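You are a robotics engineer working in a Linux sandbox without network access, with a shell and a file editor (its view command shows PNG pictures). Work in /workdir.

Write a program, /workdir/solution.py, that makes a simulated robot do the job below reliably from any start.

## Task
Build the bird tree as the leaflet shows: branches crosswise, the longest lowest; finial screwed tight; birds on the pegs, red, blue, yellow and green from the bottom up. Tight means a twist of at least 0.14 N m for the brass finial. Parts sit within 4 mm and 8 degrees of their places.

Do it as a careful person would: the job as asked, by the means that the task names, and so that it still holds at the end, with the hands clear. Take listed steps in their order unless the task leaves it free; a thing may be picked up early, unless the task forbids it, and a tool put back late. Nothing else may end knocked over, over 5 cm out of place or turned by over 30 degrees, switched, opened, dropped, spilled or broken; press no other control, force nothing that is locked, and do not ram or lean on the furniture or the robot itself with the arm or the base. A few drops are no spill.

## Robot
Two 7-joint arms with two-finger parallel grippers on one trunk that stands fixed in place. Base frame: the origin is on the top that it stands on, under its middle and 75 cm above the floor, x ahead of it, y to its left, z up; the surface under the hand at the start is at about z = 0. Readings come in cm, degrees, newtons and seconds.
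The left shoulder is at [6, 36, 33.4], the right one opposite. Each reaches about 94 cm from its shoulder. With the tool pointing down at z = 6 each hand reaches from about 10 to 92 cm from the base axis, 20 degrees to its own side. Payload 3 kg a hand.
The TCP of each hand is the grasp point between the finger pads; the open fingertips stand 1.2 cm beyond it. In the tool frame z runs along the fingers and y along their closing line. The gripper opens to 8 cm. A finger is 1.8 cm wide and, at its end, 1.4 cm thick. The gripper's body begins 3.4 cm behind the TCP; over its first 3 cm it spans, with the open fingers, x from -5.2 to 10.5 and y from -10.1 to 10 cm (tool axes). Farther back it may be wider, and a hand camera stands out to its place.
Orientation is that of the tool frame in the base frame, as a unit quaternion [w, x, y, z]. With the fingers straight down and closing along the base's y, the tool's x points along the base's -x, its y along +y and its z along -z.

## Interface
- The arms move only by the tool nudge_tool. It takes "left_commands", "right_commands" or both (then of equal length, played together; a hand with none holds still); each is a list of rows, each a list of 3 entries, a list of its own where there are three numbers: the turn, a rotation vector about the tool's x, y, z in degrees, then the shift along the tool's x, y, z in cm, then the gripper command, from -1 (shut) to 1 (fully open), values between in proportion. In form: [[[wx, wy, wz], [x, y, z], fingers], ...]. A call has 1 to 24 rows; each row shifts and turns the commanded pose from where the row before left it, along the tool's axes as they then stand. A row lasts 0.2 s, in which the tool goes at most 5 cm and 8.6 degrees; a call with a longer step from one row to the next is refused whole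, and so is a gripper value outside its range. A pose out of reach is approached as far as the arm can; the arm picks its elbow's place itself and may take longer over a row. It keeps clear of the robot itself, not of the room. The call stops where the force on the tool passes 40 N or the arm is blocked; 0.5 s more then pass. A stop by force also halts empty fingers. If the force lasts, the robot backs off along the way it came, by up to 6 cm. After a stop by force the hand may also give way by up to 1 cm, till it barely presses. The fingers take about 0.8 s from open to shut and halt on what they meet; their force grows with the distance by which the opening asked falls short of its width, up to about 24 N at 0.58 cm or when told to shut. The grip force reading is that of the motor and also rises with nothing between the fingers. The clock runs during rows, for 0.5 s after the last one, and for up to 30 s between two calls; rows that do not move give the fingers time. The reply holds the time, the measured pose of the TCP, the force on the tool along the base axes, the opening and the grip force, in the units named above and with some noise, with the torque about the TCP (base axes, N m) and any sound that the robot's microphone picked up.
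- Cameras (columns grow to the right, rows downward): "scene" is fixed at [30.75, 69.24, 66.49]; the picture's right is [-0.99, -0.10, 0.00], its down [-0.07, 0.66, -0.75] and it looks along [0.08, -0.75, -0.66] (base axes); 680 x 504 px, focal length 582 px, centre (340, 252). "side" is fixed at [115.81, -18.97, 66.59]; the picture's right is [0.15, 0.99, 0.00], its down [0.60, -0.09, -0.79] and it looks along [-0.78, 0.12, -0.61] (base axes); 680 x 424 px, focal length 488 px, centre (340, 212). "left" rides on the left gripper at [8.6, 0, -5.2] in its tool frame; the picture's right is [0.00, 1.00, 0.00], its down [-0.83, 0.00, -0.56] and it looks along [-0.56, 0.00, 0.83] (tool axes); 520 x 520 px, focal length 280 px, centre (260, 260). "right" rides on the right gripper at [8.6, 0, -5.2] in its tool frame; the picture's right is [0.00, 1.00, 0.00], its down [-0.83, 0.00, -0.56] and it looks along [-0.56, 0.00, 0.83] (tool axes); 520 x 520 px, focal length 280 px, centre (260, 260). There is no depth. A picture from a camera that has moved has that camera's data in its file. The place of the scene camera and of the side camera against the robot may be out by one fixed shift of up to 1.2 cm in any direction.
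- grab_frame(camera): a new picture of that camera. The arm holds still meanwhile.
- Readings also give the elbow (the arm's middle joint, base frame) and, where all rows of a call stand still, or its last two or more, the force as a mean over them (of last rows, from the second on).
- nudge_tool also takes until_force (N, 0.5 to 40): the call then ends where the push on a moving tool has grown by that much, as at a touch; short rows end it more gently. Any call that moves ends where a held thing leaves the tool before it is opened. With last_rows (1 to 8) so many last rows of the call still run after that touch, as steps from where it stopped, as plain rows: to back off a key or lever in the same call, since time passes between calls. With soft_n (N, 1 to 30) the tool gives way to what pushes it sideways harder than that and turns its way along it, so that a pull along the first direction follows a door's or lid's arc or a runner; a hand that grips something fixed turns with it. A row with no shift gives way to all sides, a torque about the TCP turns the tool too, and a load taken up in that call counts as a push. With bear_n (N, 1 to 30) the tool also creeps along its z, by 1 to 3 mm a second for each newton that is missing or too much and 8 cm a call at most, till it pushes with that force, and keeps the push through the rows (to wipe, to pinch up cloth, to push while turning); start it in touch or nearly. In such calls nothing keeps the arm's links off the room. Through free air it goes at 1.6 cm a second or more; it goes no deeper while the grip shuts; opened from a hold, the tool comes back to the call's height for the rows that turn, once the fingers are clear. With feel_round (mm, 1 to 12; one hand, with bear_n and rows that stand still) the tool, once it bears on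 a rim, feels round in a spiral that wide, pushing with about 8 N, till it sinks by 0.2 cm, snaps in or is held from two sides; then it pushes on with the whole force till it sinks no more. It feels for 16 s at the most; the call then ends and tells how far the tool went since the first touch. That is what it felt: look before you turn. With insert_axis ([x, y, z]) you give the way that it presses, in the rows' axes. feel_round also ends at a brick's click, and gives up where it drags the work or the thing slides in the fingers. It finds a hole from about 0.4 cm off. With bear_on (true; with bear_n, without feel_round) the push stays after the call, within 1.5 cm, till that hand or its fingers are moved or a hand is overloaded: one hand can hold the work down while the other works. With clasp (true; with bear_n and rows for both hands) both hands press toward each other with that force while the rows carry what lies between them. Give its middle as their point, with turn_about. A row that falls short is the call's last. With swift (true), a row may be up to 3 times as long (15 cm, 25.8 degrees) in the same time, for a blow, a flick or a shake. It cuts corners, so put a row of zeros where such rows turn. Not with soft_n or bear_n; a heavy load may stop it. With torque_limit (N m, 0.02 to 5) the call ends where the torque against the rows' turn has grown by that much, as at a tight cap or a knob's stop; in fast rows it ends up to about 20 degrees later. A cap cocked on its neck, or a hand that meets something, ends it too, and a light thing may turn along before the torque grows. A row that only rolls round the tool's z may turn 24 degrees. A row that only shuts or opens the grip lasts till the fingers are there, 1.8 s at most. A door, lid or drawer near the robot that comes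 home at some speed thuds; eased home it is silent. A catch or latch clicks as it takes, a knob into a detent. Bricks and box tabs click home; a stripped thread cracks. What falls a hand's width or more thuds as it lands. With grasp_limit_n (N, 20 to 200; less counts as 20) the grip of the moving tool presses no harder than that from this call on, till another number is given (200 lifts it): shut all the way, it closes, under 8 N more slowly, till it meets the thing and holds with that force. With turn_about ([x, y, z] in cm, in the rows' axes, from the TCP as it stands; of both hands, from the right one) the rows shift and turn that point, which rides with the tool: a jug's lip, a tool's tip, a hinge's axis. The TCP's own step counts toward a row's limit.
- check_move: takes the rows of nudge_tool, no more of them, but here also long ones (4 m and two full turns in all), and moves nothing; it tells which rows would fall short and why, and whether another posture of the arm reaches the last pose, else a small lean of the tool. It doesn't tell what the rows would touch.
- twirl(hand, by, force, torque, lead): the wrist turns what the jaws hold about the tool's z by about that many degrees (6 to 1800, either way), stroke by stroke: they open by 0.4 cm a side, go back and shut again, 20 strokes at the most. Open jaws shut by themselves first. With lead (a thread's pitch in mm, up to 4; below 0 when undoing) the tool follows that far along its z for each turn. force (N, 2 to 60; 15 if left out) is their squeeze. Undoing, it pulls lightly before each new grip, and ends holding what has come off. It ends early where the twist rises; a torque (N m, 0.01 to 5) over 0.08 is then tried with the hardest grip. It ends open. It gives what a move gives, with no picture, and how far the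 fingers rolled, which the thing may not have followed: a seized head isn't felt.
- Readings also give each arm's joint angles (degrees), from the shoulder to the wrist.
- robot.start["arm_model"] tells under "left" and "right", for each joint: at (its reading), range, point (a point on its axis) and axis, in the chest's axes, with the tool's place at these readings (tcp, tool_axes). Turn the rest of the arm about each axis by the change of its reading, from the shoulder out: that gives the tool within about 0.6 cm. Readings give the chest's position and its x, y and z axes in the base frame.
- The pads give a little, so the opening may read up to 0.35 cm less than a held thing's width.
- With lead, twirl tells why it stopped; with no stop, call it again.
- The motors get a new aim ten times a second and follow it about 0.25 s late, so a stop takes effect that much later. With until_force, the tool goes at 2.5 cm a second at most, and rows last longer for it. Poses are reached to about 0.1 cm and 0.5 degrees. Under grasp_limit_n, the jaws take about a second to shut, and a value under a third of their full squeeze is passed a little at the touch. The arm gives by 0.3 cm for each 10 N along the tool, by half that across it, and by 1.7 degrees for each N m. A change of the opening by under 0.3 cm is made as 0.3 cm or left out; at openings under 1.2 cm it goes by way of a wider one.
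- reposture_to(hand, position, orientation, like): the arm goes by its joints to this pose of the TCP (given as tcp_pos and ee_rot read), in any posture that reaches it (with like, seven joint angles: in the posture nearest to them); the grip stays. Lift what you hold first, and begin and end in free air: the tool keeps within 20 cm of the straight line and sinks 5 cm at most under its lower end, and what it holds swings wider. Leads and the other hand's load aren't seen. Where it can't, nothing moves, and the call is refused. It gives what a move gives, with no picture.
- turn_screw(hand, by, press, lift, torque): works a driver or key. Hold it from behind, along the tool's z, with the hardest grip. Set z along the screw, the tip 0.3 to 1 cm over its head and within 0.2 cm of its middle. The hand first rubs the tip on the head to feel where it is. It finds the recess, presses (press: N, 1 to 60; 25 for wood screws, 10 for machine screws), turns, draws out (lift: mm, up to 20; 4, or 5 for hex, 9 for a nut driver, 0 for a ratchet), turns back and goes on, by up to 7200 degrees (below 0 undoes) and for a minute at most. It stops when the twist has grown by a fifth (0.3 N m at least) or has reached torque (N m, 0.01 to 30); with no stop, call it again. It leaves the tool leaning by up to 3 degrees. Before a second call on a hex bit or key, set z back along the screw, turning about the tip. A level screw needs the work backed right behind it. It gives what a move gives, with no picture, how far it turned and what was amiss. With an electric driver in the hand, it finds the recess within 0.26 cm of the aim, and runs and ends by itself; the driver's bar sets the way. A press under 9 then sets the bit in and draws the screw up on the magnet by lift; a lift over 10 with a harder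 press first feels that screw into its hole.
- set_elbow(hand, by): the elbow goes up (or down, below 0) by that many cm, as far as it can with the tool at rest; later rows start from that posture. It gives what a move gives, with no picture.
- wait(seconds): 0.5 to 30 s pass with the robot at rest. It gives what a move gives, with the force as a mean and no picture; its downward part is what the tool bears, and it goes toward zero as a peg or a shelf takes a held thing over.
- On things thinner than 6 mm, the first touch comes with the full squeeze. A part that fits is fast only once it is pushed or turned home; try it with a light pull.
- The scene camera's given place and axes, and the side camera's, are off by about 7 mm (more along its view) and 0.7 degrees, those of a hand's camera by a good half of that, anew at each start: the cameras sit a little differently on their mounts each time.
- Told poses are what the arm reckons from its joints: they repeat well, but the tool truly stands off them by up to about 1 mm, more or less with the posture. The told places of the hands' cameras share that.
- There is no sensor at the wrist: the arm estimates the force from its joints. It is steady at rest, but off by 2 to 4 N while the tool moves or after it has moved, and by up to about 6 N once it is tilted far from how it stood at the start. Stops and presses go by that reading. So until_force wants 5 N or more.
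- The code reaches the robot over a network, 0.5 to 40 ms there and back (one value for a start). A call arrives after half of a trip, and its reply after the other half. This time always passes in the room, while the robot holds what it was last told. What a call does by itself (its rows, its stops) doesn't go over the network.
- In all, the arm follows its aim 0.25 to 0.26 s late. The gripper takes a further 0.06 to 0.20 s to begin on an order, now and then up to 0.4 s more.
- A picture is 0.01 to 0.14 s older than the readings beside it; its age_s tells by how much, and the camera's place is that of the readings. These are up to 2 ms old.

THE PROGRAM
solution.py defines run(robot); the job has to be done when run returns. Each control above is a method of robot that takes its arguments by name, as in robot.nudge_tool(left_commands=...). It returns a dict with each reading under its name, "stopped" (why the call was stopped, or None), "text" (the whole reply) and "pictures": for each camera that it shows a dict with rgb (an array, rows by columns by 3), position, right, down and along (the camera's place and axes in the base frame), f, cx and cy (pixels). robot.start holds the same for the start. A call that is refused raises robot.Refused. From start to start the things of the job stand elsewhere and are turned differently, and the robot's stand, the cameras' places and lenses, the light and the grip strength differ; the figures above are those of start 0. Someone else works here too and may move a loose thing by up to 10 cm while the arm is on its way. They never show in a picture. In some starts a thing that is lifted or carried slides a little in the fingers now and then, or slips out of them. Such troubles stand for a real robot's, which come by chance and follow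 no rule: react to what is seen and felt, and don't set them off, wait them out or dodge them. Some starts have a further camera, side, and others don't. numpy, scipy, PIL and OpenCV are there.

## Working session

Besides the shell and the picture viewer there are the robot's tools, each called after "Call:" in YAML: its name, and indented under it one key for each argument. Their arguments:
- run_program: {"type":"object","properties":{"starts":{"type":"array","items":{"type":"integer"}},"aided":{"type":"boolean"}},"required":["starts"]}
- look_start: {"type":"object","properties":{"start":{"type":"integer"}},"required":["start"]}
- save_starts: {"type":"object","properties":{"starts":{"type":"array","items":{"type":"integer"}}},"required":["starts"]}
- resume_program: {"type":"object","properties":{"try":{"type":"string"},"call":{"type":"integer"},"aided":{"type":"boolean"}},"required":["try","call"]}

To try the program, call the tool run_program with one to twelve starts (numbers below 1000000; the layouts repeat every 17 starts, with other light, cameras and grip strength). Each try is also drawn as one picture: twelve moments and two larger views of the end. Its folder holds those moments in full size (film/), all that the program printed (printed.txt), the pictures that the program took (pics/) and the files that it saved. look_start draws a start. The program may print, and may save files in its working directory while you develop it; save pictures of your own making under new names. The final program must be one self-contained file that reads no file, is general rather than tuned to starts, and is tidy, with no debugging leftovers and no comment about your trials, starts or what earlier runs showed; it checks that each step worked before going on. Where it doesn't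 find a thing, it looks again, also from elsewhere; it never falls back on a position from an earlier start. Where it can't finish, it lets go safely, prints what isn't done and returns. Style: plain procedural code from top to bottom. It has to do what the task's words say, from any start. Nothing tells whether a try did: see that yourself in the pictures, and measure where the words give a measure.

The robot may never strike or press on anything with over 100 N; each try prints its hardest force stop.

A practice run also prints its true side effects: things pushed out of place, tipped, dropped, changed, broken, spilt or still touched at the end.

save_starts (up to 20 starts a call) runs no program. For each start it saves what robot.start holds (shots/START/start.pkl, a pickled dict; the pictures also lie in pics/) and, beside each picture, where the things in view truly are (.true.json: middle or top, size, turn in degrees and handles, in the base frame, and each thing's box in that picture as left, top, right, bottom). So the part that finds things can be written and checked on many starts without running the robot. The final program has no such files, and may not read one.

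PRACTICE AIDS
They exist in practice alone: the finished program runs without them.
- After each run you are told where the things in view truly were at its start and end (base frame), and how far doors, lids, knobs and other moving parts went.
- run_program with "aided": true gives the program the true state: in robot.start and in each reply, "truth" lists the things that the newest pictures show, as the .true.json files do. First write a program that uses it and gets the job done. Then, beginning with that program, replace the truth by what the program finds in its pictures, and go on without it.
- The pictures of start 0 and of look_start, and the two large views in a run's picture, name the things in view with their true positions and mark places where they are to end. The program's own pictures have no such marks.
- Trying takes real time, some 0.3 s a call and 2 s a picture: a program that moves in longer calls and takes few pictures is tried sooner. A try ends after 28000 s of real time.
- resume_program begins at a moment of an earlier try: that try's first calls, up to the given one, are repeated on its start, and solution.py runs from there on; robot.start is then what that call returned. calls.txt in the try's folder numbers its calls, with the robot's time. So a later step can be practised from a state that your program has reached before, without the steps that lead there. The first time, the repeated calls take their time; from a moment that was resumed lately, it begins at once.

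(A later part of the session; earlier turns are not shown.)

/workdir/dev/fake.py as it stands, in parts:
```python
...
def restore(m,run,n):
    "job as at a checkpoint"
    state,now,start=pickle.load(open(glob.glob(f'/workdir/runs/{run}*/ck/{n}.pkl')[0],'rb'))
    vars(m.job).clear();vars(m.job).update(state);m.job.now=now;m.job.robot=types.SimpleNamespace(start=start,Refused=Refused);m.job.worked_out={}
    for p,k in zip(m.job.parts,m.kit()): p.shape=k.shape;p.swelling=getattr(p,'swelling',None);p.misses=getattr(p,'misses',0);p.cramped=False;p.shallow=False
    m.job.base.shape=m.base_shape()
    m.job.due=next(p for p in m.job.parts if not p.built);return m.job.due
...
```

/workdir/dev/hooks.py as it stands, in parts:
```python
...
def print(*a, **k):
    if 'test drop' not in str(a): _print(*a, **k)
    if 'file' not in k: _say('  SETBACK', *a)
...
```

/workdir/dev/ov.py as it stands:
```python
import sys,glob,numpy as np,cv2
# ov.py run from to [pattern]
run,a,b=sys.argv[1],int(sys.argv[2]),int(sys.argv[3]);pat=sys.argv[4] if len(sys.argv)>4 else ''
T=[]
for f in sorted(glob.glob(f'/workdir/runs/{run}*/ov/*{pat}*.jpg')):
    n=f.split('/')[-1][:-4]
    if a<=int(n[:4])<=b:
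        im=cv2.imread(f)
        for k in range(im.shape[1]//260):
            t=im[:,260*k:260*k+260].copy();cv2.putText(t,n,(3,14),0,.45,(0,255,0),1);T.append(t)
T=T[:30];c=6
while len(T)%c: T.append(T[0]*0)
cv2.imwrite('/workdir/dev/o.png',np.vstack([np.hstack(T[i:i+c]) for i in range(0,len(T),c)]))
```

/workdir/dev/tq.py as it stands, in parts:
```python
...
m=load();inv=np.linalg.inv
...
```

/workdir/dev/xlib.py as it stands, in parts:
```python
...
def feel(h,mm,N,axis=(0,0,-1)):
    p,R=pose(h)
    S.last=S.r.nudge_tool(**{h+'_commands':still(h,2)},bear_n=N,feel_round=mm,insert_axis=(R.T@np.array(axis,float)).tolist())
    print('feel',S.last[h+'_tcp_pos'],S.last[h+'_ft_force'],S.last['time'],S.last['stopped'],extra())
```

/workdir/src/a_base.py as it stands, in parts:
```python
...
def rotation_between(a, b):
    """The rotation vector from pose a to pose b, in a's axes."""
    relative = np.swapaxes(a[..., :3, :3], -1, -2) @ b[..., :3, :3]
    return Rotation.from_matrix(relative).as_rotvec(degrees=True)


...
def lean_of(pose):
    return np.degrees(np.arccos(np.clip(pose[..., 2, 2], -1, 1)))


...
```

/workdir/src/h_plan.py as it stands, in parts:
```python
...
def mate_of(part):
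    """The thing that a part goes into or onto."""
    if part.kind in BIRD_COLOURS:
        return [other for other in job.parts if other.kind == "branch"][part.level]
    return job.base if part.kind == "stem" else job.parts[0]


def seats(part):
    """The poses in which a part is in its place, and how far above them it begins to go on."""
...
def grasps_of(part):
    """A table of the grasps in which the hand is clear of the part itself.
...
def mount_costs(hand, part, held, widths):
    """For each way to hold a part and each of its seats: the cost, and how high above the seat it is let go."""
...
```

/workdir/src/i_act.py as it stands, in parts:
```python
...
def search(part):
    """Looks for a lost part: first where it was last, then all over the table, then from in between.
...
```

```bash
cd /workdir/runs/051_start162; grep -n "===" log.txt | cut -c1-120; awk '/=== finial/{f=1} f' log.txt | cut -c1-190 | head -120
```

```text
1:[74 85s] === stem [-10.79 -37.06   2.45] lean 90 real 257
39:[140 192s] === spacer 1 [14.24 24.97  1.48] lean 89 real 415
55:[175 243s] === 23 cm branch [ -5.49 -30.03   1.19] lean 0 real 514
71:[212 294s] === spacer 2 [15.6  10.75  1.48] lean 89 real 584
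87:[246 343s] === 20 cm branch [ -0.21 -24.51   1.22] lean 1 real 656
103:[284 394s] === spacer 3 [ 3.96 33.98  1.2 ] lean 0 real 737
119:[317 440s] === 15 cm branch [  5.   -32.04   1.19] lean 1 real 810
135:[353 485s] === spacer 4 [-7.25 41.97  1.2 ] lean 0 real 875
151:[393 540s] === 12 cm branch [  9.48 -12.49   1.22] lean 1 real 960
167:[429 584s] === finial [ 1.44 19.6   1.2 ] lean 0 real 1032
198:[473 796s] === first red bird [-2.45 43.2   1.2 ] lean 0 real 1799
214:[507 840s] === second red bird [-8.56 13.49  1.2 ] lean 0 real 1858
[429 584s] === finial [ 1.44 19.6   1.2 ] lean 0 real 1032
[429 584s]   grasp right w2.4 g0.4 (1.4 19.6 3.0 h-60 t0 r0) [2s]
[435 592s]   refit finial q0.88/0.88 moved [0.03 0.04 0.  ] rot 0 
[435 592s]   grasp right w2.4 g0.4 (1.5 19.6 3.0 h-60 t0 r0) [2s]
[437 598s]   feel (1.5 19.6 3.0 h-60 t0 r0) short 0.00 off [-0.03 -0.05 -0.02] F [-0.4, 0.4, 1.7] w4.19
[440 600s]   in hand q0.87 w2.41 d[-0.03 -0.01 -0.06] r[ 0.3  -0.   -0.05] 
[440 600s]   mount
[440 600s]   seat (-0.1 0.2 22.7 h-105 t-1 r-0) drop 0.0
[447 607s]   in hand q0.91 w2.41 d[-0.  0.  0.] r[-0.21 -0.74  0.25] 
[447 607s]   mate q0.61 d[-0.01 -0.12  0.06] r[ 0.02 -0.05 -0.3 ] 
[447 607s]   seat (-0.1 0.1 22.7 h-105 t-1 r-1) drop 0.0
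[451 611s]    ! nudge_tool stopped in row 6 (right hand): the force on the tool changed by as much as was asked; the commanded pose now l 
[451 613s]   feel (-0.2 0.1 23.1 h-105 t-1 r-1) short 0.42 off [-0.01  0.1   0.41] F [0.4, 0.4, 3.1] w2.38
[452 613s]   in hand q0.78 w2.38 d[0.09 0.   0.2 ] r[-0.51 -0.95 -0.06] 
[453 613s]    ! nudge_tool stopped in row 3 (right hand): the force on the tool changed by as much as was asked; the commanded pose now l 
[453 614s]   feel (-0.1 0.1 22.7 h-105 t-1 r-1) short 0.82 off [0.   0.09 0.81] F [0.2, 0.0, 2.0] w2.38
[453 614s]   screw_tight
[454 614s]    twirl 720 None 23.54 [52.41, -16.74, 23.33] 3.8
[454 614s]    ! twirl  ['fingers rolled: 720.0']
[456 667s]   feel (-0.1 0.2 22.5 h-105 t-1 r-1) short 0.00 off [-0.01 -0.05  0.03] F [-1.0, 1.4, 1.8] w3.8
[457 667s]    twirl 720 None 22.58 [52.52, -16.88, 22.34] 3.8
[457 667s]    ! twirl  ['fingers rolled: 720.0']
[459 719s]   feel (-0.0 0.1 22.5 h-106 t-1 r-2) short 0.00 off [-0.03  0.01  0.  ] F [0.1, 0.4, 0.7] w3.8
[460 719s]    twirl 720 None 22.55 [52.43, -16.86, 22.38] 3.8
[460 719s]    ! twirl  ['fingers rolled: 720.0']
[462 773s]   feel (-0.1 0.1 22.5 h-106 t-1 r-2) short 0.00 off [ 0.   -0.03  0.04] F [-0.5, 0.4, 1.1] w3.8
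[463 773s]    twirl 720 the twist at the wrist rose to the torque asked for 22.59 [52.45, -16.89, 22.57] 3.8
[463 773s]    ! twirl the twist at the wrist rose to the torque asked for ['fingers rolled: 2.0', 'stopped: the twist at the wrist rose to the torque asked for']
[463 785s]   screw_tight done True [ 52.45 -16.89  22.57]
[473 796s]   mate q0.00 d[0. 0. 0.] r[0. 0. 0.] 
[473 796s]   seated True tw0.0 q0.73 d[ 0.05 -0.09 -0.06] r[ 0.33  0.2  -0.  ] 
[473 796s] === first red bird [-2.45 43.2   1.2 ] lean 0 real 1799
[473 796s]   grasp right w3.5 g1.4 (-2.6 42.7 3.4 h7 t-30 r-7) [3s]
[483 812s]   refit first red bird q0.79/0.79 moved [-0.04  0.06  0.  ] rot 1 
[483 812s]   grasp right w3.5 g1.4 (-2.6 42.8 3.4 h8 t-22 r-7) [1s]
[485 817s]   feel (-2.6 42.8 3.4 h8 t-22 r-7) short 0.00 off [ 0.04  0.04 -0.02] F [1.5, 0.9, 1.8] w5.28
[488 820s]   in hand q0.73 w3.3 d[ 0.   -0.01 -0.01] r[-0.91  0.25 -0.59] 
[488 820s]   mount
[488 820s]   seat (-0.6 10.5 10.4 h-90 t-22 r-8) drop 0.0
[494 825s]   in hand q0.73 w3.3 d[ 0.02 -0.01 -0.01] r[ 0.32 -0.4  -0.11] 
[494 825s]   mate q0.74 d[-0.03  0.02 -0.09] r[-0.14  0.78 -2.18] 
[494 825s]   seat (-0.3 10.5 10.4 h-91 t-22 r-8) drop 0.0
[498 832s]   feel (-0.3 10.5 10.5 h-91 t-22 r-8) short 0.00 off [ 0.01  0.02 -0.05] F [1.3, 0.4, 0.4] w3.3
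[499 832s]   in hand q0.74 w3.3 d[-0.03  0.02  0.01] r[-0.05  0.22  0.16] 
[499 832s]   sag 0.34
[507 840s]   mate q0.73 d[0.   0.01 0.02] r[-0.19 -1.73 -0.12] 
[507 840s]   seated True tw-0.2 q0.69 d[-0.05 -0.02  0.14] r[ 1.07  0.16 -0.13] 
[507 840s] === second red bird [-8.56 13.49  1.2 ] lean 0 real 1858
[507 840s]   grasp left w2.8 g0.2 (-8.6 13.5 2.7 h125 t0 r0) [4s]
[518 858s]   refit second red bird q0.81/0.81 moved [0.03 0.02 0.  ] rot 0 
[518 858s]   grasp left w2.8 g0.2 (-8.5 13.5 2.7 h125 t0 r0) [1s]
[520 863s]   feel (-8.5 13.5 2.7 h125 t0 r0) short 0.00 off [-0.03 -0.03  0.01] F [-1.4, 0.5, -0.3] w4.49
[523 866s]   in hand q0.66 w2.54 d[-0.03  0.01 -0.05] r[ 0.05  0.2  -0.84] 
[523 866s]   mount
[523 866s]   seat None
[523 866s]   put_down
[528 872s]   feel (4.0 30.0 2.7 h149 t0 r0) short 0.00 off [0.03 0.02 0.01] F [-0.3, 0.4, -0.7] w2.54
[530 875s]   put_down done None 
[530 875s]   grasp right w2.8 g0.3 (4.3 29.8 2.9 h142 t-30 r0) [3s]
[540 891s]   refit second red bird q0.76/0.76 moved [-0.    0.05  0.  ] rot 1 
[540 891s]   grasp right w2.8 g0.3 (4.3 29.8 2.9 h142 t-30 r0) [1s]
[542 897s]   feel (4.3 29.8 2.9 h142 t-30 r0) short 0.00 off [ 0.04  0.05 -0.02] F [0.2, 0.0, -0.1] w4.52
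[545 899s]   in hand q0.71 w2.54 d[-0.01 -0.05 -0.02] r[-0.13  0.49 -0.55] 
[545 899s]   mount
[545 899s]   seat (0.0 -10.5 10.0 h142 t-29 r-1) drop 0.0
[553 909s]   in hand q0.73 w2.54 d[-0.01  0.   -0.  ] r[ 0.12 -0.09 -0.18] 
[553 909s]   mate q0.70 d[-0.    0.09  0.06] r[ 0.33 -0.65 -0.03] 
[553 909s]   seat (0.0 -10.4 10.2 h142 t-29 r-2) drop 0.0
[557 916s]   feel (0.0 -10.4 10.2 h142 t-29 r-2) short 0.00 off [0.02 0.02 0.1 ] F [-0.5, -0.6, 0.9] w2.54
[558 916s]   in hand q0.70 w2.54 d[ 0.01 -0.    0.01] r[0.15 0.32 0.31] 
[558 916s]   sag 0.71
[560 919s]   SETBACK second red bird: it would not go on
[561 921s]   mount
[561 921s]   seat (0.0 -10.4 10.2 h142 t-29 r-2) drop 0.0
[565 923s]   in hand q0.74 w2.54 d[-0. -0.  0.] r[ 0.12  0.1  -0.08] 
[565 923s]   mate q0.73 d[ 0.   -0.01  0.06] r[ 0.13 -2.24  0.26] 
[565 923s]   seat (0.1 -10.2 10.6 h142 t-27 r-3) drop 0.0
[569 930s]   feel (0.1 -10.2 10.7 h142 t-27 r-3) short 0.00 off [0.04 0.07 0.08] F [-0.2, 0.4, 0.9] w2.54
[570 930s]   in hand q0.73 w2.54 d[ 0.   -0.    0.01] r[0.01 0.28 0.28] 
[570 930s]   sag 0.81
[572 933s]   SETBACK second red bird: it would not go on
[573 934s]   mount
[573 934s]   seat None
[573 934s]   put_down
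[582 947s]   feel (3.8 30.3 2.9 h-68 t-30 r-0) short 0.00 off [-0.03  0.07  0.03] F [1.4, 1.0, 1.0] w2.54
[584 950s]   put_down done None 
[584 950s]   grasp right w2.8 g0.2 (4.0 30.0 2.7 h-53 t0 r0) [6s]
[590 960s]   refit second red bird q0.84/0.84 moved [-0.05  0.03  0.  ] rot 0 
[590 960s]   grasp right w2.8 g0.2 (4.0 30.0 2.7 h-60 t0 r0) [2s]
[592 966s]   feel (4.0 30.0 2.7 h-60 t0 r0) short 0.00 off [-0.02 -0.06 -0.02] F [0.8, 1.4, 1.5] w4.55
[595 968s]   in hand q0.81 w2.54 d[-0.01 -0.01 -0.02] r[-0.55 -0.31 -1.01] 
[595 968s]   mount
[595 968s]   seat None
[595 968s]   put_down
[598 972s]   feel (4.0 30.0 2.7 h-61 t-0 r-1) short 0.00 off [0.02 0.01 0.03] F [-0.3, 1.0, 0.4] w2.54
[600 976s]   put_down done None 
[600 976s]   grasp right w2.8 g0.2 (4.0 30.0 2.7 h-53 t0 r0) [6s]
[605 984s]   refit second red bird q0.84/0.84 moved [ 0.05 -0.05 -0.  ] rot 1 
[605 984s]   grasp right w2.8 g0.2 (4.1 30.0 2.6 h-61 t0 r0) [2s]
[607 990s]   feel (4.1 30.0 2.6 h-61 t0 r0) short 0.00 off [ 0.02 -0.01  0.02] F [0.3, 0.3, 1.8] w4.55
[610 992s]   in hand q0.81 w2.54 d[-0.03 -0.01 -0.05] r[-0.05 -0.11 -1.12] 
[610 992s]   mount
[610 992s]   seat None
[610 992s]   put_down
[613 997s]   feel (4.0 30.0 2.7 h-61 t-0 r-0) short 0.00 off [ 0.03 -0.03  0.03] F [-0.6, 1.2, 1.1] w2.54
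[615 1001s]   put_down done None 
[615 1001s]   grasp right w2.8 g0.2 (4.0 30.0 2.7 h-53 t0 r0) [4s]
[620 1009s]   refit second red bird q0.85/0.85 moved [ 0.05 -0.04 -0.  ] rot 1 
[620 1009s]   grasp right w2.8 g0.2 (4.0 30.0 2.6 h-61 t0 r0) [1s]
[622 1015s]   feel (4.0 30.0 2.6 h-61 t0 r0) short 0.00 off [-0.   -0.01  0.01] F [0.9, 0.9, 1.5] w4.55
[625 1017s]   in hand q0.82 w2.54 d[-0.02  0.   -0.04] r[-0.2  -0.21 -1.41] 
[625 1017s]   mount
[625 1017s]   seat None
[625 1017s]   put_down
[628 1022s]   feel (4.0 30.0 2.7 h-61 t-0 r-0) short 0.00 off [0.03 0.02 0.05] F [0.9, 0.4, 1.1] w2.54
[630 1025s]   put_down done None 
[630 1025s]   grasp right w2.8 g0.2 (4.0 30.0 2.7 h-60 t0 r0) [14s]
[635 1034s]   refit second red bird q0.84/0.84 moved [ 0.08 -0.05  0.  ] rot 1 
[635 1034s]   grasp right w2.8 g0.2 (4.1 29.9 2.7 h-61 t0 r0) [2s]
[637 1040s]   feel (4.1 29.9 2.7 h-61 t0 r0) short 0.00 off [0.01 0.   0.03] F [1.5, 0.2, 1.2] w4.55
```

View /workdir/runs/051_start162/film.png

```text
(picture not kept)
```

```bash
cd /workdir/dev; grep -n "def restore" -A22 fake.py; ls ../runs/051_start162/ck | sort -n | tr '\n' ' '; python ov.py 051_start162 494 572; sed -n 1,205p ../src/e_fit.py | head -150
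```

```text
64:def restore(m,run,n):
65-    "job as at a checkpoint"
66-    state,now,start=pickle.load(open(glob.glob(f'/workdir/runs/{run}*/ck/{n}.pkl')[0],'rb'))
67-    vars(m.job).clear();vars(m.job).update(state);m.job.now=now;m.job.robot=types.SimpleNamespace(start=start,Refused=Refused);m.job.worked_out={}
68-    for p,k in zip(m.job.parts,m.kit()): p.shape=k.shape;p.swelling=getattr(p,'swelling',None);p.misses=getattr(p,'misses',0);p.cramped=False;p.shallow=False
69-    m.job.base.shape=m.base_shape()
70-    m.job.due=next(p for p in m.job.parts if not p.built);return m.job.due
71-def refit_case(m,run,name,kit=[]):
72-    "job as at a kept fit; gives the part, the views and the record"
73-    D=pickle.load(open(glob.glob(f'/workdir/runs/{run}*/fits/{name}*.pkl')[0],'rb'));J=m.job
74-    for k in ('site','lens','cast','leaflet','now'): setattr(J,k,D[k])
75-    if not kit: kit+=m.kit()
76-    J.parts=[types.SimpleNamespace(shape=k.shape,**p) for k,p in zip(kit,D['parts'])]
77-    J.base=types.SimpleNamespace(kind=None,shape=m.base_shape(),pose=D['base'],seat=J.site)
78-    V=[types.SimpleNamespace(**{**v,'rgb':(v['rgb'] if v['rgb'].ndim==3 else cv2.imdecode(v['rgb'],1)).astype(np.float32),'kinds':{}}) for v in D['views']]
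79-    return J.parts[D['index']],V,D
80-def call_views(m,run,a,b):
81-    "the hand pictures of calls a..b of a run as views (job must be restored)"
82-    d=glob.glob(f'/workdir/runs/{run}*')[0]
83-    calls=[int(l.split()[0]) for l in open(d+'/calls.txt') if 'grab_frame' in l]
84-    pics=sorted([f for f in glob.glob(d+'/pics/*.png') if not f.split('/')[-1].startswith('000')],key=lambda f:int(f.split('/')[-1].split('_')[0]))
85-    out=[]
86-    for c,f in zip(calls,pics):
74.pkl 86.pkl 140.pkl 151.pkl 175.pkl 188.pkl 212.pkl 223.pkl 246.pkl 261.pkl 284.pkl 295.pkl 317.pkl 329.pkl 353.pkl 366.pkl 393.pkl 406.pkl 429.pkl 440.pkl 473.pkl 488.pkl 507.pkl 523.pkl 545.pkl 561.pkl 573.pkl 595.pkl 610.pkl 625.pkl 640.pkl 655.pkl 670.pkl 685.pkl 700.pkl 715.pkl 730.pkl 745.pkl 760.pkl 775.pkl 790.pkl 805.pkl 820.pkl 835.pkl 850.pkl # ---------------------------------------------------------------- fitting a shape to pictures

CHROMA = (2.0 * np.eye(3) - 0.45).astype(np.float32)


def box_planes(box):
    frame, half, rounding = box
    normals = np.vstack([frame[:3, :3].T, -frame[:3, :3].T])
    return np.column_stack([normals, -normals @ frame[:3, 3] - np.tile(half + 0.8 * rounding, 2)])


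def crossing(points, eye, planes):
    """Whether the sight lines through some points meet a convex piece, and whether in front of them."""
    depth = points @ planes[:, :3].T + planes[:, 3]
    rate = (eye - points) @ planes[:, :3].T
    along = -depth / np.where(np.abs(rate) < 1e-9, 1e-9, rate)
    enter, leave = np.where(rate < 0, along, -np.inf).max(1), np.where(rate >= 0, along, np.inf).min(1)
    meets = (enter < leave) & (enter < 1)
    return meets, meets & (leave > 0.002)


def through_bore(shape, eye):
    """Which edge points an eye, in the shape's frame, sees through the other end of its bore."""
    point = shape.point
    along = (2 * (shape.middle[2] - point[:, 2]) / (eye[2] - point[:, 2] + 1e-9))[:, None]
    return norm((point + along * (eye - point))[:, :2], axis=1) < shape.bore - 0.08


def visible_edges(shape, view, seen, covers):
    """The shape's edge points that show when it has the pose seen in the camera's frame.

    Gives them with their outward directions in the picture, the pixels of edge that each
    stands for, and whether each lies on the outline.
    """
    eye = inv(seen)[:3, 3]
    front, other_front = ((facing * (eye - shape.point)).sum(1) > 0 for facing in (shape.facing, shape.other_facing))
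    far_rim = (shape.piece < 0) & ~front & through_bore(shape, eye)
    index = np.flatnonzero((front != other_front) | (shape.crease & front) | far_rim)
    point, outline = shape.point[index], (front != other_front)[index]
    pixel = project(view, point, inv(seen))
    run = project(view, point + 0.1 * shape.run[index], inv(seen)) - pixel
    normal = run[:, ::-1] * (1, -1) / (norm(run, axis=1, keepdims=True) + 1e-9)
    outward = shape.facing[index] + shape.other_facing[index]
    normal *= np.where(((project(view, point + 0.01 * outward, inv(seen)) - pixel) * normal).sum(1) < 0, -1, 1)[:, None]
    shows = (apply(seen, point)[:, 2] > 2) & pick_pixels(view.free, pixel)
    for piece, planes in enumerate(shape.planes):
        meets, hides = crossing(point, eye, planes)
        shows &= ~hides | (shape.piece[index] == piece) | far_rim[index]
        outline &= ~meets | (shape.piece[index] == piece)
    for box in covers:
        shows &= ~crossing(apply(seen, point), np.zeros(3), box_planes(box))[1]
    weight = np.minimum(10 * norm(run, axis=1), 8) * shape.stress[index]
    return point[shows], normal[shows], weight[shows], outline[shows]


def edge_peaks(view, pixel, normal, outline, reach, kind):
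    """Along each line, where the picture's four likeliest edges lie, and how likely each is."""
    offsets = np.arange(-reach - 3, reach + 3.1, 0.5)
    lines = (pixel[:, None] + offsets[:, None] * normal[:, None]).astype(np.float32)
    colour = cv2.remap(view.rgb, lines, None, cv2.INTER_CUBIC, borderMode=cv2.BORDER_REPLICATE)
    slope = norm((colour[:, 2:] - colour[:, :-2]) @ CHROMA, axis=2) / (colour.mean((1, 2))[:, None] + 30)
    before, peak, after = slope[:, 4:-6], slope[:, 5:-5], slope[:, 6:-4]
    score = peak ** 2 / (peak ** 2 + 0.06 ** 2) * ((peak > before) & (peak >= after))
    place = offsets[6:-6] + 0.25 * (before - after) / np.minimum(before - 2 * peak + after, -1e-6)
    if kind is not None:
        own = cv2.remap(kind_mask(view, kind).astype(np.float32), lines, None, cv2.INTER_LINEAR)
        inside, outside = (own[:, :-12] + own[:, 2:-10]) / 2, (own[:, 12:] + own[:, 10:-2]) / 2
        score *= np.where(outline[:, None], (0.55 + 0.45 * inside) * (1 - 0.4 * outside), 1)
    best = np.argsort(-score, 1)[:, :4]
    return np.take_along_axis(place, best, 1), np.take_along_axis(score, best, 1)


def measure_edges(shape, placing, guess, views, kind, covers, reach):
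    """For all edge points in all views: the edges found, their scores and weights, and how they move with the guess."""
    found = []
    for view in views:
        seen = placing(guess, view)
        point, normal, weight, outline = visible_edges(shape, view, seen, covers(view))
        if len(point) > 3:
            pixel = project(view, point, inv(seen))
            nudged = np.array([placing(guess + step, view) for step in 0.01 * np.eye(len(guess))])
            motion = ((project(view, point, inv(nudged)) - pixel) * normal).sum(2).T / 0.01
            span = np.clip(reach * np.percentile(norm(motion, axis=1), 80), 3, 40).round()
            found.append((*edge_peaks(view, pixel, normal, outline, span, kind), weight, motion))
    return [np.concatenate(column) for column in zip(*found)]


def search_edges(place, score, weight, motion, scale):
    """The change of the guess that brings the most edge points onto edges, by ever narrower random trials."""
    random = np.random.default_rng(0)
    some = random.choice(len(weight), 250, p=weight / weight.sum())
    place, score, motion = (values[some].astype(np.float32) for values in (place, score, motion))
    mean, spread = np.zeros(motion.shape[1]), scale ** 2 * np.eye(motion.shape[1])
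    for _ in range(6):
        trials = random.multivariate_normal(mean, spread, 400).astype(np.float32)
        trials[0] = mean
        offsets = trials @ motion.T
        width = np.maximum(0.35 * offsets.std(0), 0.9)[:, None]
        match = (score / (1 + ((offsets[..., None] - place) / width) ** 2)).max(2).mean(1)
        best = trials[np.argsort(0.002 * (trials ** 2).sum(1) - match)[:30]]
        mean, spread = best.mean(0), 1.3 * np.cov(best.T) + 1e-6 * np.eye(len(mean))
    return mean


def fit_edges(shape, placing, count, views, kind=None, covers=lambda view: ()):
    """Finds count numbers, each about 0 +- 1, for which placing(numbers, view) lays the shape on the picture's edges.

    Gives them and the share of the edges that match, which counts for less where few edges show.
    """
    guess, quality = np.zeros(count), 0.0
    for reach, searching in ((2.5, True), (0.8, True), (0.2, False)):
        found = measure_edges(shape, placing, guess, views, kind, covers, reach)
        if not found:
            return guess, 0.0
        place, score, weight, motion = found
        change = search_edges(*found, reach / 2.5) if searching else np.zeros(count)
        for width in (2.0, 1.5, 1.0, 1.0, 0.8, 0.8):
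            miss = place - (motion @ change)[:, None]
            match = score * np.exp(-0.5 * (miss / width) ** 2)
            miss, match = np.take_along_axis(miss, match.argmax(1)[:, None], 1)[:, 0], match.max(1)
            weighted = motion.T * (weight * match / 4)
            change += np.linalg.solve(weighted @ motion + np.eye(count), weighted @ miss - guess - change)
        guess, quality = guess + change, weight @ match / max(weight.sum(), 120)
    return guess, quality


def nudge(numbers):
    return shift(*numbers[:3]) @ spin(numbers[3:])


def calibrate(hand, views):
    """Finds the base, and with it how the hand's camera really sits on its mount; tells how well they match."""
    shape, quality = base_shape(), 0.0
    for site_spread, lens_spread in (((1.2, 1.2, 0.1, 0, 0, 1.5), (0, 0, 0, 0, 0, 0)),
                                     ((0.3, 0.3, 0.1, 0.2, 0.2, 0.5), (0.4, 0.4, 0.5, 0.5, 0.5, 0.5)),
                                     ((0.3, 0.3, 0.1, 0.2, 0.2, 0.5), (0.3, 0.3, 0.3, 0.4, 0.4, 0.4))):
        def placing(numbers, view):
            return inv(eye_of(view) @ nudge(numbers[6:] * lens_spread)) @ job.site @ nudge(numbers[:6] * site_spread)

        numbers, quality = fit_edges(shape, placing, 12, views)
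        job.lens[hand] = job.lens[hand] @ nudge(numbers[6:] * lens_spread)
        site = job.site @ nudge(numbers[:6] * site_spread)
        job.site = shift(*apply(site, np.array([[0, 0, BASE_TOP]]))[0, :2]) @ turn("z", heading_of(site[:, 0]))
    for view in views:
        mask_gripper(view)
    return quality


def covers_for(part, pose):
    """The things that may hide a part at a pose, as a function that gives them in a view's camera frame."""
```

View /workdir/dev/o.png

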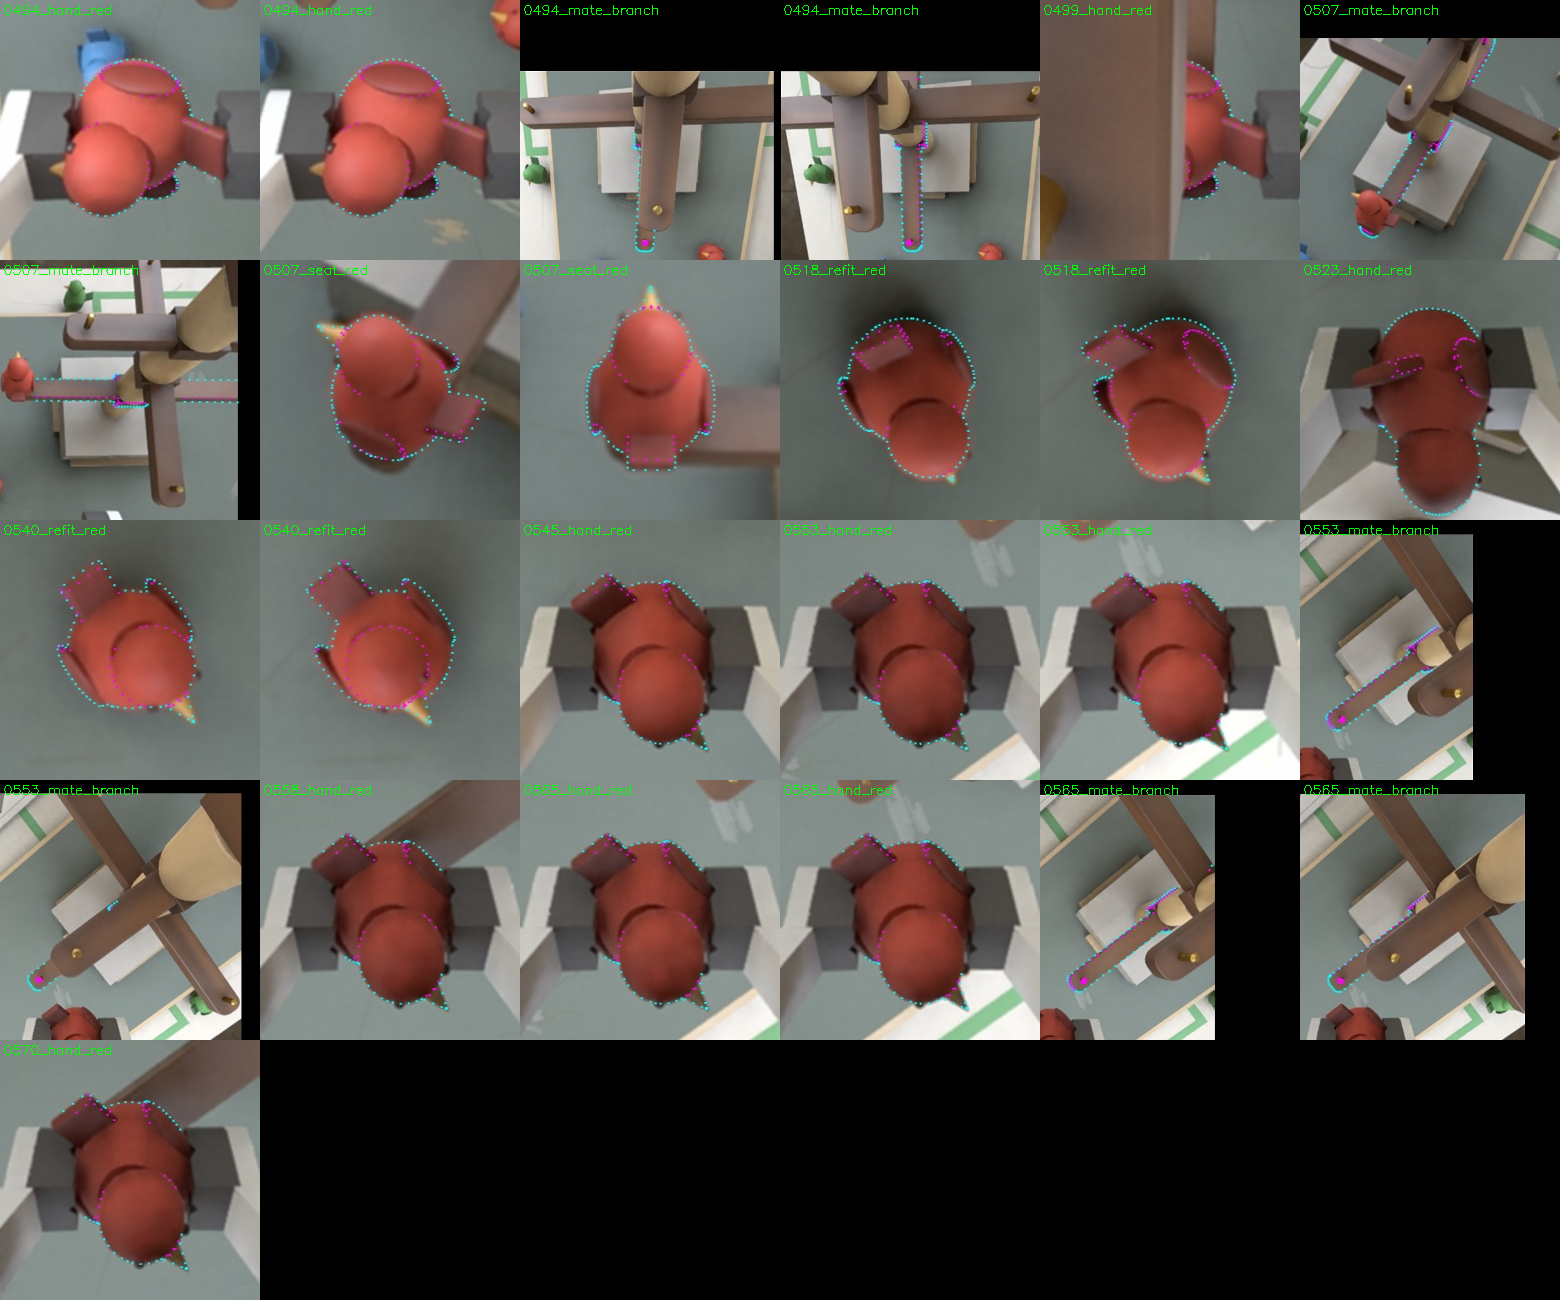

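```bash
cd /workdir/dev; cat > t_162.py <<'EOF'
from tq import *
p=restore(m,'051_start162',595);J=m.job
print(p.name,p.hand,J.failed and [(h,(inv(J.site)@T)[:3,3]) for h,T in J.failed])
b=m.mate_of(p);print('branch',m.rotation_between(b.seat,b.pose),(inv(J.site)@b.pose)[:3,3],(inv(J.site)@m.seats(p)[0])[:,:3,3])
for q in J.parts:
    if q.built: print(q.name,(inv(J.site)@q.pose)[:3,3],m.lean_of(q.pose).round(1))
h=p.hand;p.hand=None;p.pose=J.aim[h]@p.in_hand;J.moving=None
g=m.grasps_of(p);g=g[g.cost<5]
failed=J.failed;P=b.pose
for name,fl,pose in (('as is',failed,P),('nofail',[],P),('level',failed,b.seat),('level nofail',[],b.seat)):
    J.failed=fl;b.pose=pose
    for h in m.HANDS:
        c=m.mount_costs(h,p,g.held,g.width)[0].min(1);ok=np.flatnonzero(np.isfinite(c))
        print(name,h,len(ok),np.sort(c)[:3])
        if len(ok):
            T=inv(J.site)@m.seats(p)[0][0]@g.held[ok]
            hd=np.degrees(np.arctan2(*np.cross(T[:,:3,1],[0,0,-1]).T[[1,0]]));tl=np.degrees(np.arctan2(-T[:,2,0],-T[:,2,2]))
            print('   ',sorted(set(zip(hd.round(-1).astype(int).tolist(),tl.round(-1).astype(int).tolist()))))
EOF
OMP_NUM_THREADS=1 python t_162.py
```

```text
second red bird right [('right', array([  0.06, -10.44,  12.33])), ('right', array([  0.02, -10.29,  12.51]))]
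branch [ 0.05 -3.85 -2.06] [-0.03  0.11  7.25] [[ -0.22 -10.19   8.94]]
stem [ 0.04 -0.08  1.85] 0.8
spacer 1 [-0. -0.  4.] 0.0
23 cm branch [-0.03  0.11  7.25] 3.9
spacer 2 [-0.  -0.   8.2] 0.0
20 cm branch [-0.  -0.  11.4] 0.0
spacer 3 [ 0.  -0.  12.4] 0.0
15 cm branch [-0.  -0.  15.6] 0.0
spacer 4 [-0.  -0.  16.6] 0.0
12 cm branch [-0.  -0.  19.8] 0.0
finial [-0. -0. 21.] 0.0
first red bird [-0.18 10.4   8.2 ] 0.0
as is left 0 [inf inf inf]
as is right 202 [1.3  1.3  1.31]
    [(70, -90), (70, -80), (70, -70), (70, -60), (70, -50), (70, -40), (70, -30), (80, -90), (80, -80), (80, -70), (80, -60), (80, -50), (80, -40), (80, -30), (90, -90), (90, -80), (90, -70), (90, -60), (90, -50), (90, -40), (90, -30), (100, -90), (100, -80), (100, -70), (100, -60), (100, -50), (100, -40), (100, -30), (110, -90), (110, -80), (110, -70), (110, -60), (110, -50), (110, -40), (110, -30), (110, -20), (140, -90), (150, -90), (150, -80), (150, -70), (160, -90), (160, -80), (160, -70)]
nofail left 0 [inf inf inf]
nofail right 207 [1.3  1.3  1.31]
    [(70, -90), (70, -80), (70, -70), (70, -60), (70, -50), (70, -40), (70, -30), (80, -90), (80, -80), (80, -70), (80, -60), (80, -50), (80, -40), (80, -30), (90, -90), (90, -80), (90, -70), (90, -60), (90, -50), (90, -40), (90, -30), (100, -90), (100, -80), (100, -70), (100, -60), (100, -50), (100, -40), (100, -30), (110, -90), (110, -80), (110, -70), (110, -60), (110, -50), (110, -40), (110, -30), (110, -20), (140, -90), (140, -40), (140, -30), (150, -90), (150, -80), (150, -70), (150, -40), (160, -90), (160, -80), (160, -70)]
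level left 0 [inf inf inf]
level right 216 [1.3 1.3 1.3]
    [(70, -90), (70, -80), (70, -70), (70, -60), (70, -50), (70, -40), (70, -30), (70, -20), (80, -90), (80, -80), (80, -70), (80, -60), (80, -50), (80, -40), (80, -30), (80, -20), (90, -90), (90, -80), (90, -70), (90, -60), (90, -50), (90, -40), (90, -30), (90, -20), (100, -90), (100, -80), (100, -70), (100, -60), (100, -50), (100, -40), (100, -30), (100, -20), (110, -90), (110, -80), (110, -70), (110, -60), (110, -50), (110, -40), (110, -30), (110, -20), (140, -90), (140, -50), (150, -90), (150, -80), (150, -70), (160, -90), (160, -80), (160, -70)]
level nofail left 0 [inf inf inf]
level nofail right 227 [1.3 1.3 1.3]
    [(70, -90), (70, -80), (70, -70), (70, -60), (70, -50), (70, -40), (70, -30), (70, -20), (80, -90), (80, -80), (80, -70), (80, -60), (80, -50), (80, -40), (80, -30), (80, -20), (90, -90), (90, -80), (90, -70), (90, -60), (90, -50), (90, -40), (90, -30), (90, -20), (100, -90), (100, -80), (100, -70), (100, -60), (100, -50), (100, -40), (100, -30), (100, -20), (110, -90), (110, -80), (110, -70), (110, -60), (110, -50), (110, -40), (110, -30), (110, -20), (140, -90), (140, -50), (140, -40), (140, -30), (140, -20), (150, -90), (150, -80), (150, -70), (150, -40), (150, -30), (150, -20), (160, -90), (160, -80), (160, -70), (160, -40), (160, -30)]
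```

```bash
cd /workdir/runs; cat > ../dev/sagstat.py <<'EOF'
import re,glob,sys,numpy as np
rows=[]
for f in sorted(sum([glob.glob(f'/workdir/runs/{r}_*/log.txt') for r in sys.argv[1:]],[])):
    name='';mate=seat=feel=None
    L=open(f).read().split('\n')
    for i,l in enumerate(L):
        if '===' in l: name=l.split('=== ')[1].split(' [')[0].split(' lost')[0]
        if ' mate q' in l: mate=l
        if '  seat (' in l: seat=l
        if '  feel ' in l: feel=l
        if ' sag ' in l and 'second' in name:
            s=float(l.split()[-1]);bad='would not' in L[i+1]
            rows.append((s,bad,f.split('/')[-2],l.split()[0][1:],name,seat.split('seat ')[1],mate.split('mate ')[1],feel.split(') ')[1]))
S=np.array([r[0] for r in rows]);print(len(S),np.histogram(S,np.arange(-.3,1.5,.1))[0])
for r in rows:
    if r[0]>0.5: print(*r)
EOF
python ../dev/sagstat.py 049 051 048 | cut -c1-230
```

```text
148 [ 4  9 27 35 33 15  8  1  3  2  2  2  2  5  0  0  0]
0.95 True 048_start139 586 second red bird (0.1 -10.5 10.0 h139 t-30 r0) drop 0.0 q0.73 d[0.01 0.02 0.2 ] r[-0.11  1.35  0.34]  short 0.00 off [ 0.01 -0.05 -0.01] F [0.7, -4.2, 4.1] w2.52
0.54 False 048_start140 697 second yellow bird (-0.5 6.1 19.4 h-92 t6 r-8) drop 0.0 q0.62 d[-0.01  0.   -0.  ] r[ 0.34 -0.01 -0.17]  short 0.00 off [0.03 0.02 0.05] F [-0.1, 0.3, 2.7] w3.3
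0.78 True 049_start134 581 second red bird (0.3 10.2 10.4 h-151 t-28 r0) drop 0.0 q0.58 d[ 0.03 -0.14 -0.06] r[0.64 0.62 0.19]  short 0.00 off [ 0.   -0.07  0.05] F [-0.8, 0.5, 4.7] w2.56
0.83 True 049_start134 593 second red bird (0.4 10.2 10.3 h-151 t-28 r0) drop 0.0 q0.61 d[ 0.02 -0.02 -0.07] r[ 0.25 -0.   -0.07]  short 0.00 off [ 0.05 -0.02 -0.02] F [-0.8, 2.0, 3.3] w2.56
0.62 True 049_start145 605 second blue bird (-8.8 0.2 15.0 h8 t-32 r-2) drop 0.0 q0.61 d[-0.09 -0.02 -0.14] r[-1.11  1.28  0.09]  short 0.00 off [0.07 0.14 0.07] F [0.9, -3.1, 0.2] w2.54
1.06 True 049_start150 593 second blue bird (8.8 -0.2 14.5 h149 t-13 r1) drop 0.0 q0.71 d[ 0.02 -0.06 -0.15] r[ 0.12 -0.67 -0.5 ]  short 0.00 off [ 0.01 -0.07  0.05] F [-0.8, -1.2, 1.2] w2.55
1.0 True 049_start150 605 second blue bird (8.8 -0.2 14.4 h149 t-13 r1) drop 0.0 q0.68 d[-0.02  0.01 -0.03] r[-0.04 -0.29  0.22]  short 0.00 off [-0.02 -0.09  0.08] F [0.7, -0.6, 1.4] w2.55
0.51 False 051_start152 740 second yellow bird (0.2 -6.3 18.9 h143 t-34 r-3) drop 0.0 q0.72 d[ 0.05 -0.04  0.03] r[ 0.29 -0.16  0.17]  short 0.00 off [0.08 0.09 0.03] F [-0.3, -0.4, -0.9] w2.56
1.04 True 051_start158 593 second blue bird (8.8 -0.5 14.3 h141 t-14 r2) drop 0.0 q0.65 d[ 0.08 -0.07 -0.27] r[-0.16 -0.59 -0.13]  short 0.00 off [ 0.02 -0.03  0.03] F [0.0, 1.5, 1.9] w2.52
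1.02 True 051_start158 605 second blue bird (8.8 -0.5 14.3 h141 t-14 r1) drop 0.0 q0.64 d[-0.01  0.04  0.03] r[ 0.49 -0.72 -0.09]  short 0.00 off [-0.05 -0.01  0.06] F [0.7, 1.2, 1.6] w2.52
1.07 True 051_start159 752 second blue bird (8.6 -0.2 14.6 h149 t-12 r1) drop 0.0 q0.70 d[-0.12 -0.04 -0.08] r[ 0.03  0.11 -0.01]  short 0.00 off [-0.04 -0.05 -0.01] F [1.8, 2.1, 1.1] w2.58
0.63 True 051_start159 835 second yellow bird (-0.7 6.2 19.4 h-91 t-9 r-8) drop 0.0 q0.62 d[0.03 0.02 0.04] r[ 0.03 -0.72  0.17]  short 0.00 off [-0.04 -0.03 -0.08] F [1.6, 3.2, 2.0] w3.31
0.6 False 051_start161 585 second red bird (0.1 -10.4 10.2 h143 t-35 r0) drop 0.0 q0.67 d[0.03 0.09 0.01] r[ 0.69 -0.68 -0.04]  short 0.00 off [ 0.09 -0.02  0.05] F [-0.1, -1.6, 2.3] w2.55
0.94 True 051_start161 682 second blue bird (8.8 0.1 14.5 h-148 t-21 r0) drop 0.0 q0.70 d[-0.01  0.1   0.04] r[-0.02  0.88 -0.18]  short 0.00 off [0.04 0.05 0.04] F [-0.3, -1.2, -0.8] w2.55
0.71 True 051_start162 558 second red bird (0.0 -10.4 10.2 h142 t-29 r-2) drop 0.0 q0.70 d[-0.    0.09  0.06] r[ 0.33 -0.65 -0.03]  short 0.00 off [0.02 0.02 0.1 ] F [-0.5, -0.6, 0.9] w2.54
0.81 True 051_start162 570 second red bird (0.1 -10.2 10.6 h142 t-27 r-3) drop 0.0 q0.73 d[ 0.   -0.01  0.06] r[ 0.13 -2.24  0.26]  short 0.00 off [0.04 0.07 0.08] F [-0.2, 0.4, 0.9] w2.54
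```

```bash
cd /workdir/runs; cat > ../dev/sagstat2.py <<'EOF'
import re,glob,sys,numpy as np,collections
C=collections.defaultdict(lambda:[0,0]);rows=[]
for f in sorted(sum([glob.glob(f'/workdir/runs/{r}_*/log.txt') for r in sys.argv[1:]],[])):
    name='';first=True
    L=open(f).read().split('\n')
    for i,l in enumerate(L):
        if '===' in l: name=l.split('=== ')[1].split(' [')[0].split(' lost')[0];first=True
        if '  seat (' in l: seat=l
        if '  feel ' in l and 'bird' in name and 'seat (' in L[i-1]+L[i-2] and first:
            first=False
            w=float(l.split(' w')[-1]);bad=any('would not' in x for x in L[i:i+6])
            h,t=map(int,re.search(r' h(-?\d+) t(-?\d+)',l).groups())
            k=(name.split()[0],'body' if w<3 else 'long',name.split()[1]);C[k][0]+=1;C[k][1]+=bad
            if w<3 and name.startswith('second'): rows.append((name.split()[1],h,t,bad,f.split('/')[-2]))
for k in sorted(C): print(k,C[k])
for r in sorted(rows): print(*r,end=' | ')
EOF
python ../dev/sagstat2.py 040 044 048 049 051 | cut -c1-6000
```

```text
('first', 'body', 'blue') [55, 3]
('first', 'body', 'green') [48, 0]
('first', 'body', 'red') [23, 0]
('first', 'body', 'yellow') [10, 0]
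('first', 'long', 'blue') [1, 0]
('first', 'long', 'green') [7, 0]
('first', 'long', 'red') [34, 2]
('first', 'long', 'yellow') [46, 2]
('second', 'body', 'blue') [54, 6]
('second', 'body', 'green') [54, 0]
('second', 'body', 'red') [40, 3]
('second', 'body', 'yellow') [14, 0]
('second', 'long', 'blue') [2, 0]
('second', 'long', 'green') [1, 0]
('second', 'long', 'red') [17, 1]
('second', 'long', 'yellow') [42, 4]
blue -165 -35 False 040_start110 | blue -165 -33 False 049_start147 | blue -158 -35 False 049_start149 | blue -158 -33 False 040_start115 | blue -152 -31 False 040_start121 | blue -149 -21 False 044_start130 | blue -148 -21 True 051_start161 | blue -148 -20 False 051_start157 | blue -148 -18 False 049_start91 | blue -146 -18 False 049_start144 | blue -141 -25 False 040_start117 | blue -30 -13 False 048_start137 | blue -30 -13 False 049_start146 | blue -30 -12 False 040_start120 | blue -30 -12 False 049_start136 | blue -30 -11 False 040_start113 | blue -23 -34 False 051_start155 | blue -22 -34 False 048_start138 | blue -22 -32 False 048_start140 | blue -22 -27 False 044_start131 | blue -22 -27 False 049_start148 | blue -18 -34 False 048_start123 | blue -15 -31 False 040_start119 | blue -14 -32 False 048_start142 | blue -8 -31 False 044_start125 | blue -8 -29 False 040_start114 | blue 8 -32 True 049_start145 | blue 12 -32 False 051_start163 | blue 15 -36 False 040_start112 | blue 15 -36 False 044_start129 | blue 15 -33 False 044_start132 | blue 20 -40 False 051_start153 | blue 22 -28 False 049_start134 | blue 23 -40 False 048_start136 | blue 23 -29 False 049_start151 | blue 23 -27 False 044_start128 | blue 141 -19 False 044_start126 | blue 141 -15 False 044_start133 | blue 141 -14 False 048_start124 | blue 141 -14 True 051_start158 | blue 142 -20 False 040_start118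 | blue 142 -20 False 051_start160 | blue 149 -22 False 048_start139 | blue 149 -13 False 040_start116 | blue 149 -13 True 049_start150 | blue 149 -12 True 051_start159 | blue 158 -32 False 051_start154 | blue 159 -32 False 051_start152 | blue 165 -34 False 044_start122 | blue 165 -33 False 051_start156 | blue 166 -33 False 044_start127 | blue 166 -33 True 049_start141 | blue 172 -32 False 048_start143 | blue 180 -32 False 048_start141 | green -180 -29 False 040_start120 | green -180 -16 False 051_start153 | green -180 -6 False 048_start135 | green -180 5 False 048_start139 | green -179 -25 False 049_start149 | green -179 5 False 044_start122 | green -179 5 False 051_start156 | green -176 -7 False 051_start152 | green -173 -24 False 048_start138 | green -173 -24 False 051_start155 | green -173 -23 False 051_start159 | green -173 -19 False 051_start154 | green -172 -25 False 048_start142 | green -172 -19 False 048_start137 | green -172 -9 False 040_start121 | green -169 -23 False 044_start125 | green -165 -29 False 048_start124 | green -165 -26 False 051_start158 | green -165 -18 False 048_start141 | green -164 -30 False 040_start115 | green -158 -29 False 040_start117 | green -158 -29 False 051_start161 | green -157 -26 False 049_start144 | green -156 -29 False 049_start141 | green -141 -19 False 049_start150 | green -30 5 False 048_start140 | green -28 -3 False 044_start129 | green -28 -2 False 051_start163 | green -23 -26 False 040_start114 | green -22 -37 False 048_start143 | green -15 -25 False 040_start112 | green -14 -59 False 040_start116 | green -14 -58 False 044_start133 | green -8 -26 False 051_start157 | green -8 -22 False 044_start131 | green -8 -17 False 049_start146 | green -7 -19 False 049_start148 | green 0 -25 False 044_start130 | green 0 -24 False 049_start147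 | green 8 -24 False 040_start113 | green 9 -19 False 040_start111 | green 11 -15 False 044_start128 | green 22 -17 False 048_start136 | green 23 -28 False 051_start160 | green 23 -18 False 040_start119 | green 23 -18 False 049_start136 | green 138 -30 False 049_start151 | green 141 -11 False 044_start126 | green 142 -18 False 049_start134 | green 165 -22 False 040_start110 | green 166 -22 False 044_start127 | green 173 -22 False 048_start123 | green 180 -24 False 044_start132 | green 180 -7 False 040_start118 | red -151 -28 True 049_start134 | red -143 -28 False 040_start117 | red -143 -28 False 048_start136 | red -142 -29 False 048_start141 | red -142 -29 False 051_start156 | red -142 -28 False 044_start132 | red -142 -28 False 049_start136 | red -142 -28 False 049_start141 | red -142 -28 False 051_start153 | red -142 -27 False 040_start115 | red -141 -28 False 049_start149 | red -141 -27 False 049_start151 | red -141 -22 False 040_start119 | red -23 -37 False 049_start91 | red 22 -35 False 040_start120 | red 139 -30 False 048_start135 | red 139 -30 True 048_start139 | red 139 -29 False 049_start145 | red 142 -36 False 040_start113 | red 142 -29 False 040_start110 | red 142 -29 False 040_start111 | red 142 -29 False 044_start122 | red 142 -29 False 044_start127 | red 142 -29 False 051_start152 | red 142 -29 False 051_start155 | red 142 -29 True 051_start162 | red 142 -28 False 044_start128 | red 142 -28 False 044_start133 | red 142 -28 False 048_start138 | red 142 -28 False 049_start146 | red 142 -28 False 051_start159 | red 142 -21 False 044_start129 | red 143 -35 False 051_start161 | red 143 -29 False 051_start154 | red 143 -28 False 040_start116 | red 143 -28 False 040_start118 | red 143 -28 False 040_start121 | red 150 -29 False 044_start130 | red 150 -28 False 049_start147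 | red 151 -28 False 049_start144 | yellow -144 -34 False 040_start114 | yellow -144 -34 False 048_start142 | yellow -144 -34 False 049_start146 | yellow -144 -34 False 051_start163 | yellow -144 -33 False 040_start112 | yellow -144 -33 False 049_start148 | yellow -143 -34 False 044_start131 | yellow -143 -34 False 048_start139 | yellow -143 -33 False 044_start122 | yellow -142 -35 False 048_start137 | yellow -139 -37 False 044_start129 | yellow 143 -34 False 051_start152 | yellow 143 -33 False 048_start135 | yellow 144 -33 False 040_start118 | 
```

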